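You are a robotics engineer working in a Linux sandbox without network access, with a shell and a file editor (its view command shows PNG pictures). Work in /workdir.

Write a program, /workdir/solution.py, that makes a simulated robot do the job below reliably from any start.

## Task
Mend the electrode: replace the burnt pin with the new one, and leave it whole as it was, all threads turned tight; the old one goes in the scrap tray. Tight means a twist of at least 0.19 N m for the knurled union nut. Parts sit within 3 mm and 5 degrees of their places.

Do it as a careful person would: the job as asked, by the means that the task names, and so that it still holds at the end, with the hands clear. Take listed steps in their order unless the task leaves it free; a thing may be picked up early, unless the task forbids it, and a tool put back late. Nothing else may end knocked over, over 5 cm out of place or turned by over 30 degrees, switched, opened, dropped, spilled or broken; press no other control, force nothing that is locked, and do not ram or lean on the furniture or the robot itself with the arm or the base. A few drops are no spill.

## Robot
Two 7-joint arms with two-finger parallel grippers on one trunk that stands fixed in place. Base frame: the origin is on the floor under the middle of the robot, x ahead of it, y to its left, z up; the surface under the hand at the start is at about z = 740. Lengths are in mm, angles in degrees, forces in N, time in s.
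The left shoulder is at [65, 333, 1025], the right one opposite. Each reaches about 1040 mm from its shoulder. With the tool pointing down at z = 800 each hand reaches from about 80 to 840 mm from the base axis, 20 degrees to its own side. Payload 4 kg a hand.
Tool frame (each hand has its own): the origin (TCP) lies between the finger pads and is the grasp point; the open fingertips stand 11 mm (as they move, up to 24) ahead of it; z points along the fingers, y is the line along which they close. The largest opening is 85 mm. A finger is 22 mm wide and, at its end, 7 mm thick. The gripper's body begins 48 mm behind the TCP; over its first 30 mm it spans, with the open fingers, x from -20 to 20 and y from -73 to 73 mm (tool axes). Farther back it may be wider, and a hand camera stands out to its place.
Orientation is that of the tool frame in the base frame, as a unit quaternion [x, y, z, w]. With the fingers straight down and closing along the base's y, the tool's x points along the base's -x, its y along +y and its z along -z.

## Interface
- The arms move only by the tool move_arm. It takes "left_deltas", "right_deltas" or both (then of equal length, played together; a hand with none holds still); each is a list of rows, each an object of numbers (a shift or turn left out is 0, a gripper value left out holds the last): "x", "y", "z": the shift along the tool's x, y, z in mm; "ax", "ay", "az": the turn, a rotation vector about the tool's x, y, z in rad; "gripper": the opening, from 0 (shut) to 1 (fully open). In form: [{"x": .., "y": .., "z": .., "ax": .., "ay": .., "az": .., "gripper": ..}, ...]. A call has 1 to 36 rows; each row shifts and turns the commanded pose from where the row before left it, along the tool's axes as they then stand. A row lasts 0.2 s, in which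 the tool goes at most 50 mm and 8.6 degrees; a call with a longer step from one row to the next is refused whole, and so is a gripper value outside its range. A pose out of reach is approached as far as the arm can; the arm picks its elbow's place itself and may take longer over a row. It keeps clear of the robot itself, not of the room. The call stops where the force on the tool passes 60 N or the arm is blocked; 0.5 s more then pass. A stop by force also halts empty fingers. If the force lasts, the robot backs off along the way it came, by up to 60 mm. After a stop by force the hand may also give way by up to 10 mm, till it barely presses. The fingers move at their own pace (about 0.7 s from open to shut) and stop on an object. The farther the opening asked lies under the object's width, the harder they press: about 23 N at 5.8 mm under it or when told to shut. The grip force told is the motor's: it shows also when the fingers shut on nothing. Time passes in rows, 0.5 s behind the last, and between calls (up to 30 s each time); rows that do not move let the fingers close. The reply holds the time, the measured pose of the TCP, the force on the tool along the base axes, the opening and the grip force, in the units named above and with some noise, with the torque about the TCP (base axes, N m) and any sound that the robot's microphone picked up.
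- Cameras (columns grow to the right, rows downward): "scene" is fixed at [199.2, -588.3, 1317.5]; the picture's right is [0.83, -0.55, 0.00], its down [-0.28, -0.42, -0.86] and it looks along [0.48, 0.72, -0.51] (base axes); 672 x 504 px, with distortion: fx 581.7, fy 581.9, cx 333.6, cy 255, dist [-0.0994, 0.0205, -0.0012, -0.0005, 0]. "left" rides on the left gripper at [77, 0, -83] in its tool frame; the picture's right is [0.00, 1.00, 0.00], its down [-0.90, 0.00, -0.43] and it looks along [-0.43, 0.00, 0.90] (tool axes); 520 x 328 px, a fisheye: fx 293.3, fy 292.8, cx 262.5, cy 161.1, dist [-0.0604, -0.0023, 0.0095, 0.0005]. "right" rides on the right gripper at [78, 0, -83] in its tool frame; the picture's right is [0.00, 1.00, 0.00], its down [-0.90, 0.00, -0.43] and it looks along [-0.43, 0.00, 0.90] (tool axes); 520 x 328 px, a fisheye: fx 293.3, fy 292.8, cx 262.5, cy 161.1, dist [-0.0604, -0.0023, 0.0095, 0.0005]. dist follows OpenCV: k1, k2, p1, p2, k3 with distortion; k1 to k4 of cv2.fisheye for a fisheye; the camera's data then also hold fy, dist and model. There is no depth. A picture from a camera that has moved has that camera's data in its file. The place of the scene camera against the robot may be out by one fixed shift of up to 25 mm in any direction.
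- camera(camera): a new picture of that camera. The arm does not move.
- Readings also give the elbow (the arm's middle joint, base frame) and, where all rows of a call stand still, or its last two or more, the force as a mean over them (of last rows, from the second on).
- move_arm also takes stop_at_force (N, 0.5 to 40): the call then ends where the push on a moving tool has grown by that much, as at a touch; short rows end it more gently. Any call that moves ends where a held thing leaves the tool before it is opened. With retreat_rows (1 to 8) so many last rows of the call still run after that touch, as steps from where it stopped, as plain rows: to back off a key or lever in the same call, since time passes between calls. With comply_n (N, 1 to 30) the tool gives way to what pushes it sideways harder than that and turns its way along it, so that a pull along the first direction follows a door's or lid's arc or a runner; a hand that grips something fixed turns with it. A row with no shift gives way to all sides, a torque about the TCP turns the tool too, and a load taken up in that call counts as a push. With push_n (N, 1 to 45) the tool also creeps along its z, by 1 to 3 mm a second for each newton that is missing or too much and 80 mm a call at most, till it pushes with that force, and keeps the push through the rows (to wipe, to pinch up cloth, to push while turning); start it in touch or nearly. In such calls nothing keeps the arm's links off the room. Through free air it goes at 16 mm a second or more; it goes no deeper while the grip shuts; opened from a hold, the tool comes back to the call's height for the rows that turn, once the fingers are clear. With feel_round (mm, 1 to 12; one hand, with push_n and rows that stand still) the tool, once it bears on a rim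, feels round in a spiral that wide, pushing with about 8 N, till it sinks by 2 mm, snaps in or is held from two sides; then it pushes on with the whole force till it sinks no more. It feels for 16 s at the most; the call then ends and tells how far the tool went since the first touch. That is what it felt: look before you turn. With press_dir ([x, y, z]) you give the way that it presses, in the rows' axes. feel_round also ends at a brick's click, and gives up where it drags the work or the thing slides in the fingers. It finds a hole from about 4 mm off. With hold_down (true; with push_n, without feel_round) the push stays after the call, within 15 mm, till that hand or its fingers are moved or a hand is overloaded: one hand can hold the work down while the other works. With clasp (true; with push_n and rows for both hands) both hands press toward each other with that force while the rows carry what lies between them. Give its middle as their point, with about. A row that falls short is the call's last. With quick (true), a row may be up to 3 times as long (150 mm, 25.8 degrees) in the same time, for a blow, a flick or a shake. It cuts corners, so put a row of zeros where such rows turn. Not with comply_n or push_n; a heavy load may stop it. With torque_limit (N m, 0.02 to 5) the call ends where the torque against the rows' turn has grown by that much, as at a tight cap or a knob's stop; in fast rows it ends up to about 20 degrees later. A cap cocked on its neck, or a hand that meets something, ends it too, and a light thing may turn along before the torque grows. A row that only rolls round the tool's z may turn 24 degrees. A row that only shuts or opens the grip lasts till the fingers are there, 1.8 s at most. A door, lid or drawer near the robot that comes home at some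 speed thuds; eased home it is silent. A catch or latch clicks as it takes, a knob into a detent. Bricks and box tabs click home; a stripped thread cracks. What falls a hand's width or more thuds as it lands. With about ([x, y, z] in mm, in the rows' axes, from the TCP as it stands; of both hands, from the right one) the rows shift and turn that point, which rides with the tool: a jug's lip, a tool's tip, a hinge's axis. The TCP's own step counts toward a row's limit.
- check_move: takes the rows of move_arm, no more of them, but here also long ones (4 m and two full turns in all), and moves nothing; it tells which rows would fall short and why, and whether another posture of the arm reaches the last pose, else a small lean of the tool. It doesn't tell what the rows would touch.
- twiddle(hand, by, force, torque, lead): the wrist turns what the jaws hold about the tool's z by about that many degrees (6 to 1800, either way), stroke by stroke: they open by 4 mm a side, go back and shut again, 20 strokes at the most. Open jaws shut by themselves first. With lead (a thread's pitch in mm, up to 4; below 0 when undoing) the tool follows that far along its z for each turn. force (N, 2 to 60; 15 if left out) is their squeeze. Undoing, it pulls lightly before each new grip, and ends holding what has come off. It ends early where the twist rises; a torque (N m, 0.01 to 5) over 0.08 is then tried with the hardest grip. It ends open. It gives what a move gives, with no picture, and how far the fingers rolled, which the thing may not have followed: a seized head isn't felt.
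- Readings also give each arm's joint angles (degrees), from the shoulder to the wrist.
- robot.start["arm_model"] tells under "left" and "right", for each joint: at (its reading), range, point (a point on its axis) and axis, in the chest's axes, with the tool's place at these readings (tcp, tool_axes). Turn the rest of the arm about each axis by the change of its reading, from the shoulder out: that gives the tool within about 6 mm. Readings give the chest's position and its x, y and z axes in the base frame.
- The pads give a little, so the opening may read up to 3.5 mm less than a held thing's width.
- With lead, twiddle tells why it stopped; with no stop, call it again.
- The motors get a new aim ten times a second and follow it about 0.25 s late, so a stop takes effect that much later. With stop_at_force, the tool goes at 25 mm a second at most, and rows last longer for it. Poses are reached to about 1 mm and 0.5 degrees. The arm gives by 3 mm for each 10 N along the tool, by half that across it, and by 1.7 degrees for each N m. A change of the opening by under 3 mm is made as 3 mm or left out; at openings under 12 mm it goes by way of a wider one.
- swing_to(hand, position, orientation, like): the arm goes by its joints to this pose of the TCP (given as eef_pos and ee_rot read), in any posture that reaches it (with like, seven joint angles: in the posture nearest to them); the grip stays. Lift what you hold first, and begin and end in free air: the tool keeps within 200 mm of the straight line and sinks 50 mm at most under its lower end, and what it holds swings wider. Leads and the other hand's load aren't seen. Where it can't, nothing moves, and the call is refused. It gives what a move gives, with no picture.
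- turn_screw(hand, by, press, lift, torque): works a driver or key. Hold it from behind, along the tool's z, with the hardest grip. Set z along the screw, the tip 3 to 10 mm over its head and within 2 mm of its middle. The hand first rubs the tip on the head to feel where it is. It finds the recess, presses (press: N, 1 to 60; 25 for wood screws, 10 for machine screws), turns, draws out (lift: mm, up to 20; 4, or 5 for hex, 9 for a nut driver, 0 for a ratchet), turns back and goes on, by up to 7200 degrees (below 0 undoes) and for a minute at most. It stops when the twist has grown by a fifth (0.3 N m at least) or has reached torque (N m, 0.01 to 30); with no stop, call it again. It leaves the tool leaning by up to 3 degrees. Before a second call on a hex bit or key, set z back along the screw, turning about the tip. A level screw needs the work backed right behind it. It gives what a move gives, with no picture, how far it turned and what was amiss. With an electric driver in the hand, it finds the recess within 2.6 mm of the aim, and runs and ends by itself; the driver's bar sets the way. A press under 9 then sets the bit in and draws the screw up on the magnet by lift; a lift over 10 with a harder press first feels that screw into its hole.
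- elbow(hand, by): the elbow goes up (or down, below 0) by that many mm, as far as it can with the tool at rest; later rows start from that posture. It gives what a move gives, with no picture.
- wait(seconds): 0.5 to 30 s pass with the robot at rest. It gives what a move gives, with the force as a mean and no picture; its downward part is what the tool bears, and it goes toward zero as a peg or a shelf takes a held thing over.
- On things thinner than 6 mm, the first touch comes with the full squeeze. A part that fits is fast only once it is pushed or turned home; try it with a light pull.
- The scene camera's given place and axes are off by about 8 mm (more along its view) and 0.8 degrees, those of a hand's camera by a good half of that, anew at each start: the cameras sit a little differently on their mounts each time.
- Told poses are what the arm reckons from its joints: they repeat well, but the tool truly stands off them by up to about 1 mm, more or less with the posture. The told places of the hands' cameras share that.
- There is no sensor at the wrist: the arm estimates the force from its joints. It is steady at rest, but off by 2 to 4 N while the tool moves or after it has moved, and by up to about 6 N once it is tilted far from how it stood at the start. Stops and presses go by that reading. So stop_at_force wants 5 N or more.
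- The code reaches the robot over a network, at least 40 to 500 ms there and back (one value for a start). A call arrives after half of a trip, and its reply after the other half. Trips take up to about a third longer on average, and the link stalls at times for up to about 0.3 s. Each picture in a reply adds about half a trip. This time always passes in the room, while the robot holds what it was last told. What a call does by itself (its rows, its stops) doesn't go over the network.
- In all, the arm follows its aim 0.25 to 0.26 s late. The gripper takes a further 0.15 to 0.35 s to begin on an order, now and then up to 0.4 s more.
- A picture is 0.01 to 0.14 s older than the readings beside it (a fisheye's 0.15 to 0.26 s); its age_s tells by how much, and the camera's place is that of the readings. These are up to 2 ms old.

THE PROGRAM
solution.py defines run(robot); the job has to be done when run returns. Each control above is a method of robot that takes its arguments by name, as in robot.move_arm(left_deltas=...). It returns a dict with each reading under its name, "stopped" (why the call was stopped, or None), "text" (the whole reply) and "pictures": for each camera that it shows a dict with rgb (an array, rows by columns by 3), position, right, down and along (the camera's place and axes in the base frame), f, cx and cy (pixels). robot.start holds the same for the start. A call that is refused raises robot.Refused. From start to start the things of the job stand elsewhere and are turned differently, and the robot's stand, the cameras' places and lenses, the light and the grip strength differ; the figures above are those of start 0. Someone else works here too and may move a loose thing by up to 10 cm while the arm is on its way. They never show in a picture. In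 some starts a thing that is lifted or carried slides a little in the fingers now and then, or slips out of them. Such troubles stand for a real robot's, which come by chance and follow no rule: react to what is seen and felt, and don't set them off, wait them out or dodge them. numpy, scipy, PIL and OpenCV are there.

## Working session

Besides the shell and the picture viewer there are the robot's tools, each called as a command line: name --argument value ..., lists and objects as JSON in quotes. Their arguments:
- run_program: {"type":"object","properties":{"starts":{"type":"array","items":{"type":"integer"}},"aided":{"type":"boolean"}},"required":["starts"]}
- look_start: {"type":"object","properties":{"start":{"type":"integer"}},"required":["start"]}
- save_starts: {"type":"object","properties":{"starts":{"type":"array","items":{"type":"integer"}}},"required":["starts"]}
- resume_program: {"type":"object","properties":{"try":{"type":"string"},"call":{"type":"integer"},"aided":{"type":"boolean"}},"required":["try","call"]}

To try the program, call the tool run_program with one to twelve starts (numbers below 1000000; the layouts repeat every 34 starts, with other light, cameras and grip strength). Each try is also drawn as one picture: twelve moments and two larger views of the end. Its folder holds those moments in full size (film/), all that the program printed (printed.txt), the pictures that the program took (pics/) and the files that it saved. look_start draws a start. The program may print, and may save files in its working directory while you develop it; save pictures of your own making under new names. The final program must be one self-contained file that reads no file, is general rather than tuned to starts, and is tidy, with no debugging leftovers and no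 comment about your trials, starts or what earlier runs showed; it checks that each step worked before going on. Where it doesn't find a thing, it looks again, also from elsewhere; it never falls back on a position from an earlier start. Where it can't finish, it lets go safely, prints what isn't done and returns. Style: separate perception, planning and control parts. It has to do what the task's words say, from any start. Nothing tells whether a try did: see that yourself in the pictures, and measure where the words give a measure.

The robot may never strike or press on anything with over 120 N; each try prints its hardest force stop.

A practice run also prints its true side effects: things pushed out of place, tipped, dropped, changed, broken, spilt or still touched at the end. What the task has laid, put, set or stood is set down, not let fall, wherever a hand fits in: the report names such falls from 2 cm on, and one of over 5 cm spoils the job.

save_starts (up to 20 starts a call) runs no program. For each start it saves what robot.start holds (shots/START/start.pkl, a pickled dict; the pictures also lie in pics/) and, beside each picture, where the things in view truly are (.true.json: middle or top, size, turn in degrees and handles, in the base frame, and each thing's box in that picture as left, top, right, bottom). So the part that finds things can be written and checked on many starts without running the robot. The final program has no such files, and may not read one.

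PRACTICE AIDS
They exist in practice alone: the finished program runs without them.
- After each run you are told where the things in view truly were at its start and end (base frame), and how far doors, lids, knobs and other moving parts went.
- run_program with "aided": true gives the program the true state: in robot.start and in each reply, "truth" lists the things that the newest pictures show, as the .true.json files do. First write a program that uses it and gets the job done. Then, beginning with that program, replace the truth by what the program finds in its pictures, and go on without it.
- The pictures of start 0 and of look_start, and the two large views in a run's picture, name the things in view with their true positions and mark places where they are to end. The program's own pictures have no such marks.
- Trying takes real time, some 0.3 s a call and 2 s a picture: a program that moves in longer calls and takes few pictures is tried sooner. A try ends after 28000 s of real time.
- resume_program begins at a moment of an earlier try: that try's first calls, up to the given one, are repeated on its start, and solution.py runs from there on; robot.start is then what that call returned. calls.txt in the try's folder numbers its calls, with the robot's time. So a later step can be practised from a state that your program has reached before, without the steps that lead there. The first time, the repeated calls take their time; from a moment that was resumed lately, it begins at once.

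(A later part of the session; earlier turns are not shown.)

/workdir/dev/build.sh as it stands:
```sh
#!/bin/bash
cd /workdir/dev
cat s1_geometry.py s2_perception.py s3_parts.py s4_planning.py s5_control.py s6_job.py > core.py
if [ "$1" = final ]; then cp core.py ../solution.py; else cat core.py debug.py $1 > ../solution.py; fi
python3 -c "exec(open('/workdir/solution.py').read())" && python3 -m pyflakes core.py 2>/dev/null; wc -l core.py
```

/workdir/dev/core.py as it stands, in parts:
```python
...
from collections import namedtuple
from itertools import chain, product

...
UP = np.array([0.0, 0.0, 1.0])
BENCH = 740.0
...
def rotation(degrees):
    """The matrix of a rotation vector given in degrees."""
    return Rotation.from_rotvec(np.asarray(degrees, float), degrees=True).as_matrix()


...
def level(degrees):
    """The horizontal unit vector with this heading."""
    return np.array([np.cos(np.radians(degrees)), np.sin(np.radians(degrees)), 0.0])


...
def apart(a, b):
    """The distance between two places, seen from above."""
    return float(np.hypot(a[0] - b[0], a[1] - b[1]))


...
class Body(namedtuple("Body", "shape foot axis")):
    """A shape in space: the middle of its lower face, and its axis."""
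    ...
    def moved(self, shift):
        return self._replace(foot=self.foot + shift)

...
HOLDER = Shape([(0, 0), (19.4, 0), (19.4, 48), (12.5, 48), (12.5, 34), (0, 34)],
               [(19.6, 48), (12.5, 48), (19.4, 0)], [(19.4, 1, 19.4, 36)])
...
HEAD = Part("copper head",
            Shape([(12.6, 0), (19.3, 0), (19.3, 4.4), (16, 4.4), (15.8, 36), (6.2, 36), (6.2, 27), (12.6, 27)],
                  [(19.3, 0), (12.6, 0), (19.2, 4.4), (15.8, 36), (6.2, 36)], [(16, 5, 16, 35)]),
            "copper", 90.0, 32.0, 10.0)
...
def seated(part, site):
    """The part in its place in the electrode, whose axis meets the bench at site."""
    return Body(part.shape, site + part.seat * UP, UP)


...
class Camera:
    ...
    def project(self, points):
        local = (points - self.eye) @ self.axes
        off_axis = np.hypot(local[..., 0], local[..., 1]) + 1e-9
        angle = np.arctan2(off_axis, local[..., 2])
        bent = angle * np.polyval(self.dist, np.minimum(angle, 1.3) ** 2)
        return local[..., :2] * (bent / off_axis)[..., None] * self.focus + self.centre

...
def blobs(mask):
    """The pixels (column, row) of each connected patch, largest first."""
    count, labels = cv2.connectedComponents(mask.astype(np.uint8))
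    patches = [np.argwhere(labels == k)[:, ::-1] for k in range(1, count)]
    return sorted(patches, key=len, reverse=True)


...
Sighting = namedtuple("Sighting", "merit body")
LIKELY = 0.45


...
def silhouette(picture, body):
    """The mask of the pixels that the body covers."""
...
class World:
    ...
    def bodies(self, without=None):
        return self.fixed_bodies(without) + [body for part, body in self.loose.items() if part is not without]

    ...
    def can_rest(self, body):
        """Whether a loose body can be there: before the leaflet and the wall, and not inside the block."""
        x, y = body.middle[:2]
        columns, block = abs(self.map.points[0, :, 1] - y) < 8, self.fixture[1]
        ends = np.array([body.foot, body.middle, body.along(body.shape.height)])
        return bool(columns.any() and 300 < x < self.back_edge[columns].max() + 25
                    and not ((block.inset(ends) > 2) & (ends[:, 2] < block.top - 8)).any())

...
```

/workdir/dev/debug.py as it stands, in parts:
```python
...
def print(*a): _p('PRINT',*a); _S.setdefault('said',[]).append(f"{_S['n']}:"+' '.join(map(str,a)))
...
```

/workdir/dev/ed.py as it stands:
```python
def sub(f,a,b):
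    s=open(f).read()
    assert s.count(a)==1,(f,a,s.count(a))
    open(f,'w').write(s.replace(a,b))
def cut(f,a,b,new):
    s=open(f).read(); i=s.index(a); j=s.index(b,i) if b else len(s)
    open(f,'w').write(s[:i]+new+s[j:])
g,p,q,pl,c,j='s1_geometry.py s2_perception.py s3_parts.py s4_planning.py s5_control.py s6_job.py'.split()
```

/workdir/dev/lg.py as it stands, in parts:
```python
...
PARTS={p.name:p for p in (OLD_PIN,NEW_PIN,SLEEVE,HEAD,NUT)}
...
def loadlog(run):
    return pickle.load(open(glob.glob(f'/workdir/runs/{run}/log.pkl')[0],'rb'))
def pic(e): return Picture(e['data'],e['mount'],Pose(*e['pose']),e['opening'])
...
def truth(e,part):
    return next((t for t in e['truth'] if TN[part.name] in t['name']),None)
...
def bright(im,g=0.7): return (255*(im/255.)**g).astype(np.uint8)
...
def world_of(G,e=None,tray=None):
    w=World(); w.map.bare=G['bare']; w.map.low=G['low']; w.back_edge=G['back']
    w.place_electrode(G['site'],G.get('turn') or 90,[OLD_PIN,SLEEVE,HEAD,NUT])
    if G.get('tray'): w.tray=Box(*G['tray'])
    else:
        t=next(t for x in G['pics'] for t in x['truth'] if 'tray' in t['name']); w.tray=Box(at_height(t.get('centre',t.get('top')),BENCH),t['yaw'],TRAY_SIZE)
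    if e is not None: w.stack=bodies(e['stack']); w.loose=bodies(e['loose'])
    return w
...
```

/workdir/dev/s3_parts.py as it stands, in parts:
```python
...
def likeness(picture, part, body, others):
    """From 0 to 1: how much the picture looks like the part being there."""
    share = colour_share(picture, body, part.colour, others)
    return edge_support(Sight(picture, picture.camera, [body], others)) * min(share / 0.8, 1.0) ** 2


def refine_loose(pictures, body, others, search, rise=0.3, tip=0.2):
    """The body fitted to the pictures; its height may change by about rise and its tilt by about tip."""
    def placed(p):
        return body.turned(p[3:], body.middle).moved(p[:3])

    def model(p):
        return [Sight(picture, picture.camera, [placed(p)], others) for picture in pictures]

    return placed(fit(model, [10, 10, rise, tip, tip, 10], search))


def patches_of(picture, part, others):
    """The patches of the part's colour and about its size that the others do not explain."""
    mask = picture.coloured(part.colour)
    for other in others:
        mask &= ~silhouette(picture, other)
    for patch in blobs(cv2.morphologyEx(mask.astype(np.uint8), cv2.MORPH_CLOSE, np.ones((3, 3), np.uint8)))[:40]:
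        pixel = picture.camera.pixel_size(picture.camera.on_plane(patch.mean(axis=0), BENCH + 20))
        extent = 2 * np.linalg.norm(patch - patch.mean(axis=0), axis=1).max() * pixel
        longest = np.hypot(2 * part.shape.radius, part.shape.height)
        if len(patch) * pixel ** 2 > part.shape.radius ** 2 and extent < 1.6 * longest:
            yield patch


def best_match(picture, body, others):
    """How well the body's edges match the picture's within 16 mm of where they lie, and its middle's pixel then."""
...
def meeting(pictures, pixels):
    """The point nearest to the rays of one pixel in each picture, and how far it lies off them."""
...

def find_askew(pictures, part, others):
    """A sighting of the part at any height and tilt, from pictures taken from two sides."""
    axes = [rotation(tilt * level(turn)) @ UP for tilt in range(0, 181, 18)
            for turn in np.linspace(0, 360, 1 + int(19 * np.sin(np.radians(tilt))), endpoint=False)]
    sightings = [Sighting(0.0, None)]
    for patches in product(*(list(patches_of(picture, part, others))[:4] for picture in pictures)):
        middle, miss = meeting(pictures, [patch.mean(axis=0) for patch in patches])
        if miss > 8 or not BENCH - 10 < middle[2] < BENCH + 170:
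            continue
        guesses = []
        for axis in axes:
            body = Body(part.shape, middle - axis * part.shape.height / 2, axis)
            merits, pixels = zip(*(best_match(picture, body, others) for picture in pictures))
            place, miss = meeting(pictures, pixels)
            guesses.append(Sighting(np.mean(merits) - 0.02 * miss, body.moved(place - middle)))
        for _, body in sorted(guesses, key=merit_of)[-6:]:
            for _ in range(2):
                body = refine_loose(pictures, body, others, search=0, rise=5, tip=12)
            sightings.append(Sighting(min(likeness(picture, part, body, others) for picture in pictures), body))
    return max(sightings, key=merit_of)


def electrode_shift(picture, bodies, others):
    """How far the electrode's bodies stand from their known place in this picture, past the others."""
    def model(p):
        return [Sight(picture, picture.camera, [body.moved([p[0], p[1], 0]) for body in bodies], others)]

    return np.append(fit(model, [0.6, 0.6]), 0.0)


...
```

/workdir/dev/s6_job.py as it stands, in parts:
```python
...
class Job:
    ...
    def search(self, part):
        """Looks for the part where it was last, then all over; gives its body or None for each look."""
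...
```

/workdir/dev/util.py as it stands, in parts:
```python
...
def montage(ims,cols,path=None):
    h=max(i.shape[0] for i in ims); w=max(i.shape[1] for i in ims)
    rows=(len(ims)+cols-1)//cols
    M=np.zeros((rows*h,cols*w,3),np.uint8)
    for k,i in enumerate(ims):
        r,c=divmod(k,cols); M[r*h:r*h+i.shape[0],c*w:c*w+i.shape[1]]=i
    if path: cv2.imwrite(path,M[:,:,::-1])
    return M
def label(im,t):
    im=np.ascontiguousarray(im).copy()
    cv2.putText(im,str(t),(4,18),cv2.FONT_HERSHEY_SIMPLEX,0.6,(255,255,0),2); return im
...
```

run_program --starts '[25,27,28,29,30,31,32,33]' --aided true

```text
start 25: the program ran to its end; ended at 877 s after 465 calls; force stops 0; side effects: none; picture: runs/015_start25/film.png
truly, at the start (base frame, mm): new pin middle [653.0, 138.0, 772.0], turned 157.0 degrees; copper head middle [640.0, 0.0, 848.0], turned -90.0 degrees; knurled union nut middle [640.0, 0.0, 831.0], turned -90.0 degrees; burnt pin middle [640.0, 0.0, 848.0], turned -90.0 degrees; tray top [689.0, -268.0, 744.0], turned -126.0 degrees; blue pad middle [620.0, 300.0, 744.0], turned -86.0 degrees; scrap tray middle [689.0, -268.0, 755.0], turned -126.0 degrees
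truly, at the end (base frame, mm): new pin middle [653.0, 138.0, 772.0], turned 157.0 degrees; insulating sleeve middle [640.0, 0.0, 849.0], turned -95.0 degrees; copper head middle [634.0, 1.0, 868.0], turned -96.0 degrees; knurled union nut middle [531.0, 13.0, 749.0], turned -72.0 degrees; burnt pin middle [640.0, 0.0, 848.0], turned -90.0 degrees; tray top [689.0, -268.0, 744.0], turned -126.0 degrees; blue pad middle [620.0, 300.0, 744.0], turned -86.0 degrees
head. 446:Trying again, because the fingers missed the copper head. 460:Trying again, because the fingers missed the copper head. 465:Stopped, because a step does not work out. Not done: take off the copper head; take off the sleeve; put the burnt pin in the scrap tray; set the new pin in the holder; put the sleeve back; put the copper head back; do the union nut up tight; see that the burnt pin is still in the tray.

start 27: the program ran to its end; ended at 1208 s after 603 calls; force stops 0; side effects: none; picture: runs/015_start27/film.png
truly, at the start (base frame, mm): new pin middle [604.0, 208.0, 772.0], turned -19.0 degrees; copper head middle [640.0, 0.0, 848.0], turned -90.0 degrees; knurled union nut middle [640.0, 0.0, 831.0], turned -90.0 degrees; burnt pin middle [640.0, 0.0, 848.0], turned -90.0 degrees; tray top [550.0, -220.0, 744.0], turned -78.0 degrees; scrap tray middle [550.0, -220.0, 755.0], turned -78.0 degrees; blue pad middle [620.0, 300.0, 744.0], turned -86.0 degrees
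truly, at the end (base frame, mm): new pin middle [637.0, 20.0, 847.0], turned -53.0 degrees; insulating sleeve middle [520.0, -70.0, 752.0], turned 99.0 degrees; copper head middle [520.0, 130.0, 758.0], turned -74.0 degrees; knurled union nut middle [500.0, 9.0, 749.0], turned 154.0 degrees; burnt pin middle [555.0, -220.0, 776.0], turned -87.0 degrees; tray top [550.0, -220.0, 744.0], turned -78.0 degrees; blue pad middle [620.0, 300.0, 744.0], turned -86.0 degrees; scrap tray middle [550.0, -220.0, 755.0], turned -78.0 degrees
146:Trying again, because DROP sleeve. 222:Trying again, because DROP ew pin. 258:Trying again, because DROP sleeve. 398:Trying again, because DROP sleeve. 598:Stopped, because a step does not work out. Not done: put the sleeve back; put the copper head back; do the union nut up tight; see that the burnt pin is still in the tray.

start 28: the program ran to its end; ended at 1210 s after 669 calls; force stops 0; side effects: ne pin was dropped, not set down; ne head was dropped, not set down; picture: runs/015_start28/film.png
truly, at the start (base frame, mm): new pin middle [698.0, 199.0, 772.0], turned 126.0 degrees; copper head middle [690.0, 50.0, 848.0], turned -90.0 degrees; knurled union nut middle [690.0, 50.0, 831.0], turned -90.0 degrees; burnt pin middle [690.0, 50.0, 848.0], turned -90.0 degrees; tray top [609.0, -213.0, 744.0], turned -56.0 degrees; scrap tray middle [609.0, -213.0, 755.0], turned -56.0 degrees
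truly, at the end (base frame, mm): new pin middle [690.0, 51.0, 848.0], turned -147.0 degrees; copper head middle [690.0, 51.0, 848.0], turned -80.0 degrees; knurled union nut middle [690.0, 50.0, 831.0], turned -176.0 degrees; burnt pin middle [611.0, -207.0, 756.0], turned 102.0 degrees; tray top [609.0, -213.0, 744.0], turned -56.0 degrees; blue pad middle [670.0, 350.0, 744.0], turned -86.0 degrees; scrap tray middle [609.0, -213.0, 755.0], turned -56.0 degrees
87:Trying again, because the union nut slipped out of the fingers. 144:Trying again, because DROP sleeve. 185:Trying again, because DROP nt pin. 285:Trying again, because DROP ew pin. 339:Trying again, because DROP ew pin. 398:Trying again, because DROP sleeve. 433:Trying again, because DROP r head. 467:Trying again, because the left arm found no free way. 531:Trying again, because DROP r head.

start 29: the program ran to its end; ended at 1681 s after 1028 calls; force stops 0; side effects: none; picture: runs/015_start29/film.png
truly, at the start (base frame, mm): new pin middle [705.0, 3.0, 772.0], turned -165.0 degrees; copper head middle [640.0, 100.0, 848.0], turned -90.0 degrees; knurled union nut middle [640.0, 100.0, 831.0], turned -90.0 degrees; burnt pin middle [640.0, 100.0, 848.0], turned -90.0 degrees; tray top [555.0, -144.0, 744.0], turned -74.0 degrees; blue pad middle [620.0, 400.0, 744.0], turned -86.0 degrees
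truly, at the end (base frame, mm): new pin middle [640.0, 100.0, 848.0], turned 63.0 degrees; insulating sleeve middle [640.0, 100.0, 849.0], turned 74.0 degrees; copper head middle [634.0, 98.0, 868.0], turned -105.0 degrees; knurled union nut middle [500.0, 109.0, 749.0], turned 98.0 degrees; burnt pin middle [559.0, -147.0, 756.0], turned 46.0 degrees; tray top [554.0, -145.0, 744.0], turned -75.0 degrees; blue pad middle [620.0, 400.0, 744.0], turned -86.0 degrees
413:Trying again, because DROP sleeve. 436:Trying again, because there is no place to set the sleeve down. 474:Trying again, because DROP sleeve. 563:Trying again, because DROP r head. 578:Trying again, because the union nut is no longer where it was. 611:Trying again, because DROP on nut. 1023:Stopped, because a step does not work out. Not done: do the union nut up tight; see that the burnt pin is still in the tray.

start 30: the program ran to its end; ended at 1186 s after 699 calls; force stops 0; side effects: none; picture: runs/015_start30/film.png
truly, at the start (base frame, mm): new pin middle [693.0, 166.0, 772.0], turned 176.0 degrees; copper head middle [640.0, 0.0, 848.0], turned -90.0 degrees; knurled union nut middle [640.0, 0.0, 831.0], turned -90.0 degrees; burnt pin middle [640.0, 0.0, 848.0], turned -90.0 degrees; tray top [649.0, -232.0, 744.0], turned -101.0 degrees; scrap tray middle [649.0, -232.0, 755.0], turned -101.0 degrees
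truly, at the end (base frame, mm): new pin middle [640.0, 0.0, 848.0], turned 156.0 degrees; insulating sleeve middle [285.0, 224.0, 752.0], turned -17.0 degrees; copper head middle [485.0, -314.0, 757.0], turned 42.0 degrees; knurled union nut middle [736.0, 151.0, 749.0], turned -162.0 degrees; burnt pin middle [655.0, -230.0, 756.0], turned 99.0 degrees; tray top [649.0, -232.0, 744.0], turned -101.0 degrees; blue pad middle [620.0, 300.0, 744.0], turned -86.0 degrees
ause no hand can take the new pin from where it is. 476:Trying again, because no hand can take the new pin from where it is. 488:Trying again, because no hand can take the new pin from where it is. 571:Trying again, because DROP sleeve. 694:Stopped, because the sleeve is nowhere to be seen. Not done: put the sleeve back; put the copper head back; do the union nut up tight; see that the burnt pin is still in the tray.

start 31: the program ran to its end; ended at 390 s after 233 calls; force stops 0; side effects: none; picture: runs/015_start31/film.png
truly, at the start (base frame, mm): new pin middle [589.0, 351.0, 772.0], turned 143.0 degrees; copper head middle [690.0, 50.0, 848.0], turned -90.0 degrees; knurled union nut middle [690.0, 50.0, 831.0], turned -90.0 degrees; burnt pin middle [690.0, 50.0, 848.0], turned -90.0 degrees; tray top [556.0, -191.0, 744.0], turned -104.0 degrees; scrap tray middle [556.0, -191.0, 755.0], turned -104.0 degrees
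truly, at the end (base frame, mm): new pin middle [589.0, 351.0, 772.0], turned 143.0 degrees; copper head middle [690.0, 51.0, 848.0], turned -90.0 degrees; knurled union nut middle [686.0, 52.0, 859.0], turned -177.0 degrees; burnt pin middle [690.0, 50.0, 848.0], turned -89.0 degrees; tray top [556.0, -191.0, 744.0], turned -104.0 degrees; blue pad middle [670.0, 350.0, 744.0], turned -86.0 degrees; scrap tray middle [556.0, -191.0, 755.0], turned -104.0 degrees
102:Trying again, because DROP on nut. 228:Stopped, because the union nut is nowhere to be seen. Not done: take off the union nut; take off the copper head; take off the sleeve; put the burnt pin in the scrap tray; set the new pin in the holder; put the sleeve back; put the copper head back; do the union nut up tight; see that the burnt pin is still in the tray.

start 32: the program ran to its end; ended at 1769 s after 845 calls; force stops 0; side effects: ne head was dropped, not set down; ne nut was dropped, not set down; picture: runs/015_start32/film.png
truly, at the start (base frame, mm): new pin middle [479.0, 275.0, 772.0], turned 160.0 degrees; copper head middle [640.0, 50.0, 848.0], turned -90.0 degrees; knurled union nut middle [640.0, 50.0, 831.0], turned -90.0 degrees; burnt pin middle [640.0, 50.0, 848.0], turned -90.0 degrees; tray top [595.0, -214.0, 744.0], turned -96.0 degrees; scrap tray middle [595.0, -214.0, 755.0], turned -96.0 degrees; blue pad middle [620.0, 350.0, 744.0], turned -86.0 degrees
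truly, at the end (base frame, mm): new pin middle [640.0, 50.0, 848.0], turned 17.0 degrees; insulating sleeve middle [640.0, 50.0, 849.0], turned 23.0 degrees; copper head middle [568.0, -141.0, 758.0], turned 153.0 degrees; knurled union nut middle [578.0, -92.0, 749.0], turned -175.0 degrees; burnt pin middle [591.0, -177.0, 756.0], turned 116.0 degrees; tray top [614.0, -232.0, 744.0], turned -74.0 degrees; blue pad middle [620.0, 350.0, 744.0], turned -86.0 degrees; scrap tray middle [614.0, -232.0, 755.0], turned -74.0 degrees
per head from where it is. 809:Trying again, because the fingers met something on their way to the copper head. 826:Trying again, because the copper head is no longer where it was. 840:Trying again, because the fingers met something on their way to the copper head. 845:Stopped, because a step does not work out. Not done: put the copper head back; do the union nut up tight; see that the burnt pin is still in the tray.

start 33: the program ran to its end; ended at 447 s after 230 calls; force stops 0; side effects: none; picture: runs/015_start33/film.png
truly, at the start (base frame, mm): new pin middle [706.0, 22.0, 772.0], turned -76.0 degrees; copper head middle [640.0, -100.0, 848.0], turned -90.0 degrees; knurled union nut middle [640.0, -100.0, 831.0], turned -90.0 degrees; burnt pin middle [640.0, -100.0, 848.0], turned -90.0 degrees; tray top [658.0, -409.0, 744.0], turned -76.0 degrees; scrap tray middle [658.0, -409.0, 755.0], turned -76.0 degrees
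truly, at the end (base frame, mm): new pin middle [706.0, 22.0, 772.0], turned -76.0 degrees; copper head middle [640.0, -100.0, 848.0], turned -90.0 degrees; knurled union nut middle [636.0, -101.0, 859.0], turned 158.0 degrees; burnt pin middle [640.0, -100.0, 848.0], turned -90.0 degrees; tray top [658.0, -409.0, 744.0], turned -76.0 degrees; scrap tray middle [658.0, -409.0, 755.0], turned -76.0 degrees
102:Trying again, because DROP on nut. 225:Stopped, because the union nut is nowhere to be seen. Not done: take off the union nut; take off the copper head; take off the sleeve; put the burnt pin in the scrap tray; set the new pin in the holder; put the sleeve back; put the copper head back; do the union nut up tight; see that the burnt pin is still in the tray.
```

```bash
cd /workdir/dev; cat > data.py <<'EOF'
from lg import *
import sys
def cases(runs):
    for r in runs:
        for d in sorted(glob.glob(f'/workdir/runs/{r}_*')):
            run=d.split('/')[-1]; G=loadlog(run); P=G['pics']; i=0
            while i<len(P):
                if P[i]['tag'].startswith('data:'):
                    part=PARTS[P[i]['tag'][5:]]; t=next((truth(e,part) for e in P[i:i+4][::-1] if truth(e,part)),None)
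                    yield run,G,i,part,t; i+=4
                else: i+=1
if __name__=='__main__':
    for run,G,i,part,t in cases(sys.argv[1:]):
        L=open(f'/workdir/runs/{run}/trace.txt').read().split('\n'); import re
        n=G['pics'][i]['n']; r=[l.split()[-1] for l in L if ' DROP ' in l and 'PRINT' not in l and '!' not in l and int(l.split()[0])<=n][-1]
        ok=next((x for x in L if re.match(r' *\d+ ',x) and int(x.split()[0])>n and re.search(r'[=!] locate',x) and (part.name[-6:] in x)),'')
        b=re.search(r'mid=(\[.*?\]) tilt=([\d.]+)',ok)
        print(run,i,n,part.name,'r',r,None if t is None else ((t['centre']-G['site']).round().astype(int).tolist(),t['tilt']),'->',b and ((np.array(eval(b[1]))-G['site']).round().astype(int).tolist(),b[2]))
EOF
python3 data.py 015
```

```text
015_start25 13 91 union nut r 34 ([-109, 13, 9], 180) -> ([-109, 13, 9], '180.0')
015_start25 21 129 copper head r 10 ([-4, 5, 128], 22) -> ([0, 0, 108], '0.0')
015_start27 21 135 sleeve r 10 ([-195, 111, 7], 0) -> ([-193, 113, 7], '0.0')
015_start27 37 211 new pin r 10 ([-6, 19, 104], 73) -> ([0, 0, 108], '0.0')
015_start27 45 247 sleeve r 34 ([-73, 21, 12], 90) -> ([-71, 22, 12], '90.0')
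015_start27 75 387 sleeve r 3 ([-58, -80, 12], 90) -> ([-56, -79, 12], '90.0')
015_start28 20 133 sleeve r 6 ([-96, 220, 7], 180) -> ([-95, 219, 7], '0.0')
015_start28 29 174 burnt pin r 6 ([126, 141, 12], 90) -> ([126, 143, 9], '84.4')
015_start28 51 274 new pin r 24 ([-98, -53, 12], 90) -> ([-99, -53, 12], '90.0')
015_start28 63 328 new pin r 34 ([-91, -31, 32], 0) -> ([-90, -31, 32], '0.0')
015_start28 76 387 sleeve r 3 ([0, 1, 109], 180) -> ([0, 0, 109], '0.0')
015_start28 84 422 copper head r 16 ([-228, 114, 18], 96) -> ([-227, 114, 18], '96.0')
015_start28 105 520 copper head r 24 ([-324, -34, 18], 0) -> ([-324, -34, 18], '0.0')
015_start29 21 135 sleeve r 34 ([-71, -7, 7], 180) -> ([-71, -5, 5], '166.9')
015_start29 32 185 sleeve r 34 ([-165, 249, 7], 180) -> ([-166, 253, 5], '8.0')
015_start29 43 232 burnt pin r 6 ([152, -74, 12], 90) -> ([37, -32, 18], '90.0')
015_start29 81 402 sleeve r 45 ([-328, -96, 7], 0) -> ([-327, -95, 5], '157.1')
015_start29 93 463 sleeve r 34 ([115, 98, 7], 0) -> ([115, 98, 11], '0.0')
015_start29 113 552 copper head r 3 ([-6, -3, 128], 22) -> ([0, 0, 108], '0.0')
015_start29 124 600 union nut r 45 ([9, -250, 9], 0) -> ([10, -248, 9], '0.0')
015_start30 13 91 union nut r 45 ([96, 150, 9], 0) -> ([96, 151, 8], '0.7')
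015_start30 22 132 copper head r 45 ([-154, -313, 18], 96) -> ([-155, -312, 17], '96.0')
015_start30 41 219 burnt pin r 24 ([-166, -285, 12], 90) -> ([-166, -284, 12], '90.0')
015_start30 68 340 new pin r 10 ([-4, -11, 122], 0) -> ([22, 1, 38], '76.5')
015_start30 127 560 sleeve r 6 ([-355, 223, 12], 90) -> None
015_start31 13 91 union nut r 10 ([-3, 3, 120], 37) -> None
015_start32 13 91 union nut r 24 ([-62, -142, 10], 0) -> ([-62, -142, 10], '0.0')
015_start32 21 129 copper head r 16 ([-287, 95, 19], 180) -> ([-287, 98, 21], '13.0')
015_start32 30 170 sleeve r 10 ([-76, -76, 8], 0) -> ([-77, -76, 8], '175.0')
015_start32 40 220 burnt pin r 24 ([-143, -6, 13], 90) -> ([-136, 1, 26], '34.2')
015_start32 63 324 new pin r 6 ([115, -62, 13], 90) -> ([22, 1, 38], '104.4')
015_start32 127 617 copper head r 24 ([-75, -187, 26], 34) -> ([-76, -195, 19], '0.0')
015_start33 13 91 union nut r 3 ([-3, -1, 119], 37) -> None
```

```bash
cd /workdir/dev; python3 - <<'EOF'
from lg import *
items=[('015_start25',21),('015_start27',37),('015_start30',68),('015_start31',13),('015_start32',127)]
ims=[]
for run,i in items:
    G=loadlog(run)
    for k in (0,1,4):
        e=G['pics'][i+k]; p=pic(e); c=p.camera.project(G['site']+90*UP if run[-2:]!='32' else G['site']+[-75,-187,26]).astype(int)
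        im=np.pad(bright(e['data']['rgb']),((100,100),(100,100),(0,0)))[c[1]+100-70:c[1]+100+70,c[0]+100-90:c[0]+100+90]
        ims.append(label(cv2.resize(im,None,fx=1.8,fy=1.8,interpolation=cv2.INTER_CUBIC),f'{run[-2:]}:{i+k}'))
ims=[ims[r*3+c] for c in range(3) for r in range(5)]
montage(ims,5,'../pics/a.png')
EOF
for s in 25 27 29; do grep "find_on_electrode" ../runs/015_start$s/trace.txt | awk '{print $1,$5,$6,$7,$8,$12,$13,$14,$15,$16,$17,$18}' | awk '!seen[$2 $5]++' | head -14; echo; done
```

```text
47 (0.79, B(mid=[639.9, -0.2, 831.3] [('on nut', [640.0, 0.0, 831.0], 0, -90.0)]
105 (0.00, B(mid=[639.9, -0.3, 830.6] [('on nut', [531.0, 13.0, 749.0], 180, -72.0)]
114 (0.83, B(mid=[640.0, -0.3, 847.0] [('r head', [640.0, 0.0, 848.0], 0, -90.0)]
143 (0.48, B(mid=[639.9, -0.3, 847.5] [('r head', [636.0, 5.0, 868.0], 22, -106.0)]
159 (0.49, B(mid=[640.0, -0.3, 848.3] [('r head', [635.0, 1.0, 869.0], 17, -97.0)]
170 (0.48, B(mid=[639.9, -0.3, 848.1] [('r head', [635.0, 1.0, 869.0], 17, -97.0)]
206 (0.46, B(mid=[639.9, -0.3, 847.9] [('r head', [634.0, 1.0, 868.0], 22, -96.0)]
222 (0.49, B(mid=[639.9, -0.3, 848.2] [('r head', [634.0, 1.0, 868.0], 22, -96.0)]
233 (0.48, B(mid=[639.9, -0.2, 848.4] [('r head', [634.0, 1.0, 868.0], 22, -96.0)]
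252 (0.46, B(mid=[639.9, -0.3, 848.2] [('r head', [634.0, 1.0, 868.0], 22, -97.0)]
269 (0.45, B(mid=[639.9, -0.3, 848.0] [('r head', [634.0, 1.0, 868.0], 22, -96.0)]
359 (0.46, B(mid=[639.9, -0.3, 848.8] [('r head', [634.0, 1.0, 868.0], 22, -96.0)]
375 (0.49, B(mid=[639.9, -0.3, 848.0] [('r head', [634.0, 1.0, 868.0], 22, -96.0)]
386 (0.47, B(mid=[639.9, -0.3, 847.7] [('r head', [634.0, 1.0, 868.0], 22, -96.0)]

47 (0.83, B(mid=[641.6, 1.1, 830.8] [('on nut', [640.0, 0.0, 831.0], 0, -90.0)]
98 (0.82, B(mid=[641.7, 1.1, 847.2] [('r head', [641.0, 0.0, 848.0], 0, -90.0)]
120 (0.78, B(mid=[641.6, 1.1, 848.5] [('sleeve', [640.0, 0.0, 849.0], 0, -90.0)] 
149 (0.00, B(mid=[641.6, 1.1, 848.1] [('sleeve', [447.0, 112.0, 747.0], 0, -13.0)] 
161 (0.79, B(mid=[641.6, 1.1, 847.4] [('nt pin', [640.0, 0.0, 848.0], 0, -90.0)]
225 (0.46, B(mid=[641.6, 1.1, 848.5] [('ew pin', [636.0, 20.0, 844.0], 73, -10.0)]
261 (0.00, B(mid=[641.6, 1.1, 848.3] [('sleeve', [569.0, 22.0, 752.0], 90, 19.0)] 
406 (0.00, B(mid=[641.6, 1.1, 847.0] [('sleeve', [584.0, -79.0, 752.0], 90, 105.0)] 

47 (0.82, B(mid=[641.3, 100.8, 831.7] [('on nut', [640.0, 100.0, 831.0], 0, -90.0)]
98 (0.78, B(mid=[641.3, 100.8, 848.0] [('r head', [640.0, 100.0, 848.0], 0, -90.0)]
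120 (0.75, B(mid=[641.3, 100.8, 848.9] [('sleeve', [641.0, 100.0, 849.0], 0, -90.0)] 
149 (0.00, B(mid=[641.3, 100.8, 849.1] [('sleeve', [570.0, 94.0, 747.0], 180, -88.0)] 
217 (0.78, B(mid=[641.2, 100.8, 847.5] [('nt pin', [640.0, 100.0, 848.0], 0, -90.0)]
249 (0.00, B(mid=[641.3, 100.8, 848.4] [('nt pin', [793.0, 27.0, 752.0], 90, -14.0)]
266 (0.00, B(mid=[641.3, 100.8, 848.8] [('nt pin', [793.0, 27.0, 752.0], 90, -14.0)]
380 (0.75, B(mid=[641.3, 100.8, 847.2] [('ew pin', [640.0, 100.0, 848.0], 0, 68.0)]
416 (0.00, B(mid=[641.3, 100.8, 848.6] [('sleeve', [313.0, 5.0, 747.0], 0, 153.0)] 
477 (0.00, B(mid=[641.3, 100.8, 848.3] [('sleeve', [756.0, 199.0, 747.0], 0, 74.0)] 
530 (0.80, B(mid=[641.3, 100.8, 849.1] [('sleeve', [640.0, 100.0, 849.0], 0, 83.0)] 
566 (0.50, B(mid=[641.3, 100.8, 847.1] [('r head', [635.0, 98.0, 868.0], 22, -90.0)]
619 (0.00, B(mid=[641.3, 100.8, 834.0] [('on nut', [650.0, -149.0, 749.0], 0, -141.0)]
Traceback (most recent call last):
  File "<stdin>", line 9, in <module>
cv2.error: OpenCV(4.12.0) /io/opencv/modules/imgproc/src/resize.cpp:4208: error: (-215:Assertion failed) !ssize.empty() in function 'resize'
```

View /workdir/pics/a.png

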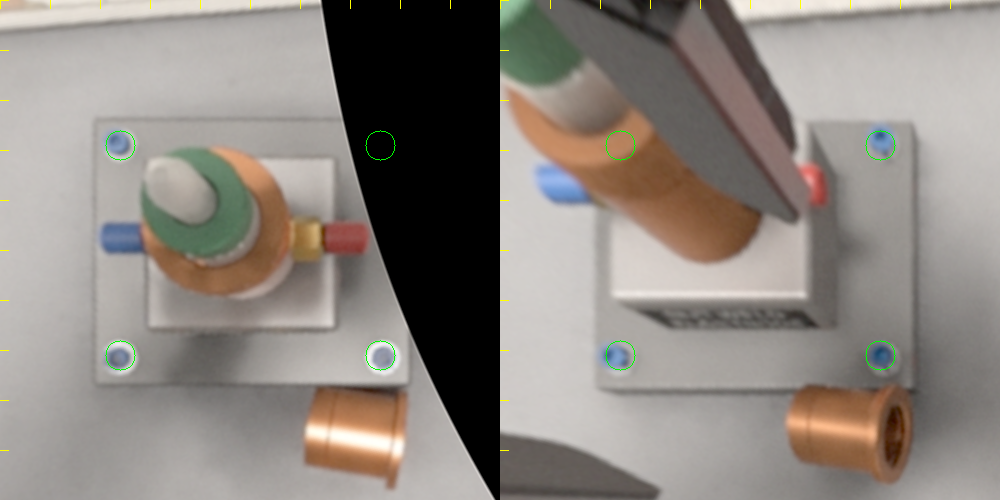

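```bash
cd /workdir/dev; python3 - <<'EOF'
from lg import *
items=[('015_start25',21),('015_start27',37),('015_start30',68),('015_start31',13),('015_start29',113)]
ims=[]
for run,i in items:
    G=loadlog(run)
    for k in (0,1,4):
        e=G['pics'][i+k]; p=pic(e); c=p.camera.project(G['site']+100*UP).astype(int)
        im=np.pad(bright(e['data']['rgb']),((100,100),(100,100),(0,0)))[c[1]+100-70:c[1]+100+70,c[0]+100-75:c[0]+100+75]
        ims.append(label(cv2.resize(im,None,fx=1.8,fy=1.8,interpolation=cv2.INTER_CUBIC),f'{run[-2:]}:{i+k}'))
ims=[ims[r*3+c] for c in range(3) for r in range(5)]
montage(ims,5,'../pics/a.png')
EOF
grep "find_askew" ../runs/015_start3[13]/trace.txt | cut -d: -f2 | cut -c1-150 | head -20
```

```text
 114  214.7   = find_askew (0.00, None) [0.0s]  [('on nut', [686.0, 52.0, 859.0], 37, -177.0)]
 117  218.0   = find_askew (0.00, None) [0.0s]  [('on nut', [686.0, 52.0, 859.0], 37, -177.0)]
 117  218.0   = find_askew (0.76, B(mid=[835.5, -68.2, 788.8] tilt=35.4 hd=145)) [4.1s]  [('on nut', [686.0, 52.0, 859.0], 37, -177.0)]
 120  224.7   = find_askew (0.00, None) [0.0s]  [('on nut', [686.0, 52.0, 859.0], 37, -177.0)]
 120  224.7   = find_askew (0.79, B(mid=[846.6, -76.7, 773.6] tilt=44.6 hd=154)) [3.1s]  [('on nut', [686.0, 52.0, 859.0], 37, -177.0)]
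 120  224.7   = find_askew (0.72, B(mid=[838.9, -68.8, 784.5] tilt=30.7 hd=148)) [5.1s]  [('on nut', [686.0, 52.0, 859.0], 37, -177.0)]
 198  324.2   = find_askew (0.20, B(mid=[868.9, 204.5, 812.8] tilt=87.4 hd=2)) [4.2s]  [('on nut', [686.0, 52.0, 859.0], 37, -177.0)]
 201  331.3   = find_askew (0.00, None) [0.0s]  [('on nut', [686.0, 52.0, 859.0], 37, -177.0)]
 201  331.3   = find_askew (0.00, None) [0.0s]  [('on nut', [686.0, 52.0, 859.0], 37, -177.0)]
 204  334.0   = find_askew (0.26, B(mid=[864.1, 209.7, 811.5] tilt=144.7 hd=156)) [4.4s]  [('on nut', [686.0, 52.0, 859.0], 37, -177.0)]
 204  334.0   = find_askew (0.41, B(mid=[861.0, 208.2, 816.0] tilt=35.5 hd=-31)) [4.8s]  [('on nut', [686.0, 52.0, 859.0], 37, -177.0)]
 204  334.0   = find_askew (0.00, None) [0.0s]  [('on nut', [686.0, 52.0, 859.0], 37, -177.0)]
 210  348.2   = find_askew (0.53, B(mid=[830.3, -62.8, 793.6] tilt=58.5 hd=-175)) [2.9s]  [('on nut', [686.0, 52.0, 859.0], 37, -177.0)]
 213  353.8   = find_askew (0.00, None) [0.0s]  [('on nut', [686.0, 52.0, 859.0], 37, -177.0)]
 213  353.8   = find_askew (0.00, None) [0.0s]  [('on nut', [686.0, 52.0, 859.0], 37, -177.0)]
 216  357.1   = find_askew (0.00, None) [0.0s]  [('on nut', [686.0, 52.0, 859.0], 37, -177.0)]
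 216  357.1   = find_askew (0.00, None) [0.0s]  [('on nut', [686.0, 52.0, 859.0], 37, -177.0)]
 216  357.1   = find_askew (0.00, None) [0.0s]  [('on nut', [686.0, 52.0, 859.0], 37, -177.0)]
 222  362.1   = find_askew (0.41, B(mid=[869.7, 209.3, 801.6] tilt=107.4 hd=-179)) [3.9s]  [('on nut', [686.0, 52.0, 859.0], 37, -177.0)]
 225  369.1   = find_askew (0.00, None) [0.0s]  [('on nut', [686.0, 52.0, 859.0], 37, -177.0)]
```

View /workdir/pics/a.png

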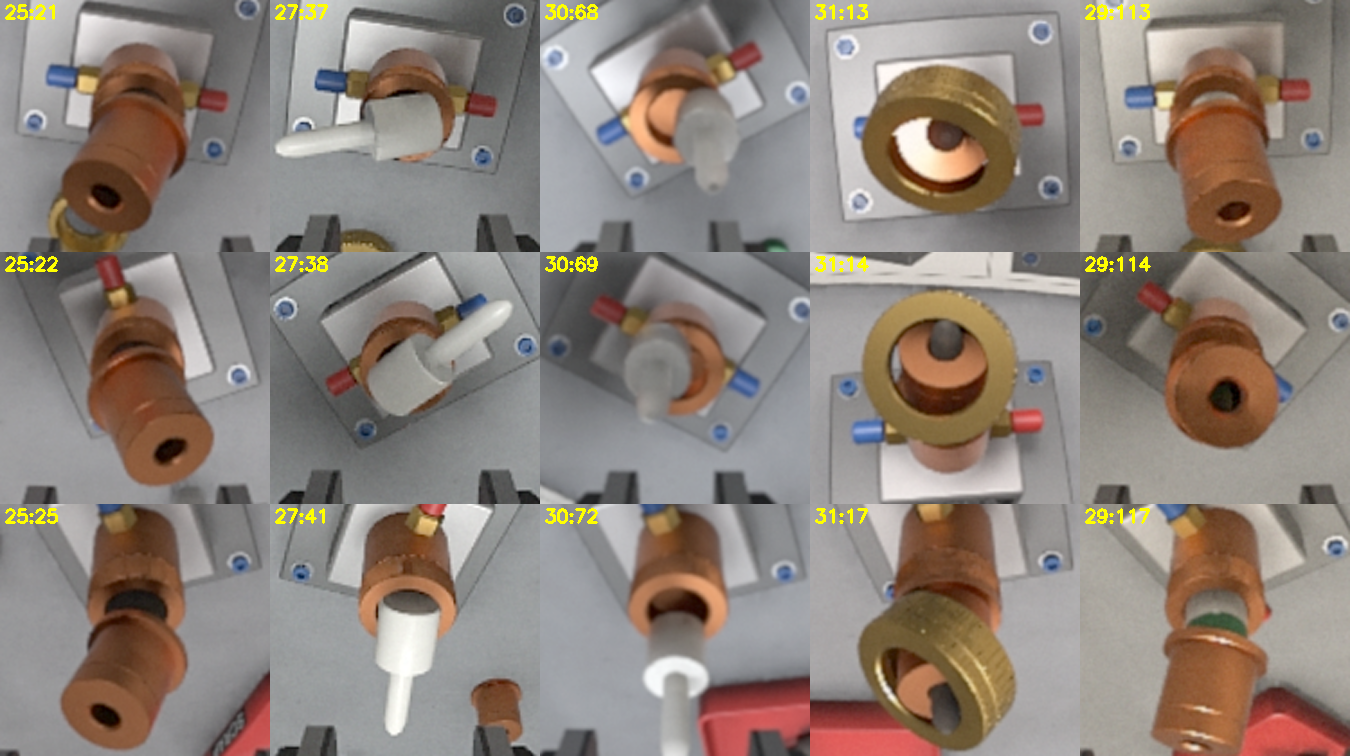

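```bash
cd /workdir/dev; cat > /tmp/e.py <<'EOF'
from ed import *
sub(g,"from itertools import chain, product","from itertools import chain, combinations, product")
sub(p,"LIKELY = 0.45\n","LIKELY, SURE = 0.45, 0.6\n")
sub(q,'''    for other in others:
        mask &= ~silhouette(picture, other)
    for patch in blobs(cv2''','''    for other in others:
        mask &= ~silhouette(picture, other)
    for patch in blobs(cv2''')
cut(q,"def find_askew(","def electrode_shift(",'''def likely_middles(pictures, part, near, others):
    """The place near, and points round it where patches of the part's colour meet in two of the pictures."""
    alike = [other for other in others if part is HEAD and other.shape is HOLDER]
    patches = [[(picture, patch.mean(axis=0)) for patch in patches_of(picture, part, alike)] for picture in pictures]
    meetings = [meeting(*zip(*pair)) for both in combinations(patches, 2) for pair in product(*both)]
    middles = [near]
    for point, miss in sorted(meetings, key=lambda found: found[1] + 0.03 * apart(found[0], near)):
        if miss < 6 and np.linalg.norm(point - near) < 130 and point[2] > BENCH:
            middles += [point] if all(np.linalg.norm(point - other) > 12 for other in middles) else []
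    return middles[:5]


def find_askew(pictures, part, near, others, can_rest):
    """A sighting of the part near a place, at any height and tilt, from pictures taken all round it."""
    axes = [rotation(tilt * level(turn)) @ UP for tilt in range(0, 181, 18)
            for turn in np.linspace(0, 360, 1 + int(19 * np.sin(np.radians(tilt))), endpoint=False)]
    guesses = []
    for middle, axis in product(likely_middles(pictures, part, near, others), axes):
        body = Body(part.shape, middle - axis * part.shape.height / 2, axis)
        for pair in combinations([(picture, *best_match(picture, body, others)) for picture in pictures], 2):
            both, merits, pixels = zip(*pair)
            place, miss = meeting(both, pixels)
            guesses.append(Sighting(np.mean(merits) - 0.02 * miss, body.moved(place - middle)))
    guesses = [body for _, body in sorted(guesses, key=merit_of)[-60:] if can_rest(body)]
    sightings = [Sighting(0.0, None)]
    for body in sorted(guesses, key=lambda body: overall_likeness(pictures, part, body, others))[-8:]:
        for _ in range(2):
            body = refine_loose(pictures, body, others, search=0, rise=5, tip=12)
        sightings.append(Sighting(overall_likeness(pictures, part, body, others) * can_rest(body), body))
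    return max(sightings, key=merit_of)


''')
sub(q,'''def refine_loose(''','''def overall_likeness(pictures, part, body, others):
    return float(np.mean([likeness(picture, part, body, others) for picture in pictures]))


def refine_loose(''')
EOF
PYTHONPATH=. python3 /tmp/e.py; ./build.sh
cat > t18.py <<'EOF'
from data import *
import time
from multiprocessing import Pool
def job(a):
    run,i,name,t=a; G=loadlog(run); part=PARTS[name]; e=G['pics'][i]; w=world_of(G,e); w.site=e['site']
    ps=[pic(x) for x in G['pics'][i:i+3]]; t0=time.time()
    near=seated(part,w.site).middle+12*UP
    m,b=find_askew(ps,part,near,w.bodies(part),w.can_rest)
    return f"{run[-2:]}:{i} {name[-6:]} true {(t['centre']-w.site).round().astype(int).tolist()} {t['tilt']} -> {m:.2f} "+('' if b is None else f"{(b.middle-w.site).round().astype(int).tolist()} {b.tilt:.0f} err {np.linalg.norm(b.middle-t['centre']):.0f} {[round(likeness(p,part,b,w.bodies(part)),2) for p in ps]}")+f" {time.time()-t0:.0f}s"
A=[(run,i,part.name,t) for run,G,i,part,t in cases(sys.argv[1:]) if t]
with Pool(2) as P:
    for r in P.imap(job,A): print(r)
EOF
OMP_NUM_THREADS=1 python3 t18.py 015
```

```text
1745 core.py
25:13 on nut true [-109, 13, 9] 180 -> 0.08 [-2, 4, 63] 107 err 121 [0.2, 0.01, 0.02] 18s
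25:21 r head true [-4, 5, 128] 22 -> 0.84 [-4, 5, 127] 22 err 1 [0.84, 0.84, 0.84] 17s
27:21 sleeve true [-195, 111, 7] 0 -> 0.00  13s
27:37 ew pin true [-6, 19, 104] 73 -> 0.75 [-5, 20, 103] 73 err 1 [0.76, 0.78, 0.73] 65s
27:45 sleeve true [-73, 21, 12] 90 -> 0.71 [-72, 22, 12] 93 err 1 [0.7, 0.64, 0.79] 16s
27:75 sleeve true [-58, -80, 12] 90 -> 0.00  14s
28:20 sleeve true [-96, 220, 7] 180 -> 0.00  12s
28:29 nt pin true [126, 141, 12] 90 -> 0.08 [-27, 31, 226] 178 err 285 [0.24, 0.0, 0.0] 60s
28:51 ew pin true [-98, -53, 12] 90 -> 0.21 [-30, 33, 148] 173 err 174 [0.33, 0.05, 0.24] 52s
28:63 ew pin true [-91, -31, 32] 0 -> 0.20 [-36, 37, 202] 126 err 192 [0.1, 0.23, 0.27] 44s
28:76 sleeve true [0, 1, 109] 180 -> 0.76 [-1, 1, 107] 7 err 3 [0.78, 0.72, 0.78] 17s
28:84 r head true [-228, 114, 18] 96 -> 0.75 [1, -3, 74] 172 err 263 [0.77, 0.74, 0.75] 16s
28:105 r head true [-324, -34, 18] 0 -> 0.75 [2, -2, 73] 173 err 332 [0.77, 0.69, 0.79] 15s
29:21 sleeve true [-71, -7, 7] 180 -> 0.00  13s
29:32 sleeve true [-165, 249, 7] 180 -> 0.00  12s
29:43 nt pin true [152, -74, 12] 90 -> 0.40 [-20, 18, 242] 162 err 301 [0.0, 0.59, 0.6] 46s
29:81 sleeve true [-328, -96, 7] 0 -> 0.00  12s
29:93 sleeve true [115, 98, 7] 0 -> 0.00  12s
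29:113 r head true [-6, -3, 128] 22 -> 0.81 [-6, -3, 129] 22 err 1 [0.81, 0.84, 0.79] 16s
29:124 on nut true [9, -250, 9] 0 -> 0.01 [3, -2, 94] 37 err 262 [0.0, 0.0, 0.03] 17s
30:13 on nut true [96, 150, 9] 0 -> 0.04 [-9, 0, 61] 105 err 191 [0.12, 0.0, 0.0] 17s
30:22 r head true [-154, -313, 18] 96 -> 0.75 [0, 0, 72] 179 err 353 [0.73, 0.75, 0.79] 15s
30:41 nt pin true [-166, -285, 12] 90 -> 0.26 [15, -26, 227] 1 err 383 [0.12, 0.62, 0.05] 65s
30:68 ew pin true [-4, -11, 122] 0 -> 0.71 [-4, -10, 121] 0 err 1 [0.67, 0.73, 0.72] 48s
30:127 sleeve true [-355, 223, 12] 90 -> 0.00  12s
31:13 on nut true [-3, 3, 120] 37 -> 0.75 [-3, 2, 112] 15 err 8 [0.77, 0.74, 0.76] 18s
32:13 on nut true [-62, -142, 10] 0 -> 0.26 [-1, -1, 47] 76 err 158 [0.24, 0.25, 0.27] 16s
32:21 r head true [-287, 95, 19] 180 -> 0.77 [0, 0, 72] 179 err 306 [0.77, 0.77, 0.78] 30s
32:30 sleeve true [-76, -76, 8] 0 -> 0.00  12s
32:40 nt pin true [-143, -6, 13] 90 -> 0.15 [28, -8, 240] 162 err 284 [0.01, 0.0, 0.44] 44s
32:63 ew pin true [115, -62, 13] 90 -> 0.22 [-11, -6, 246] 86 err 271 [0.16, 0.25, 0.25] 54s
32:127 r head true [-75, -187, 26] 34 -> 0.74 [0, 0, 72] 178 err 207 [0.73, 0.76, 0.73] 17s
33:13 on nut true [-3, -1, 119] 37 -> 0.85 [-4, -1, 118] 38 err 1 [0.85, 0.84, 0.85] 18s
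```

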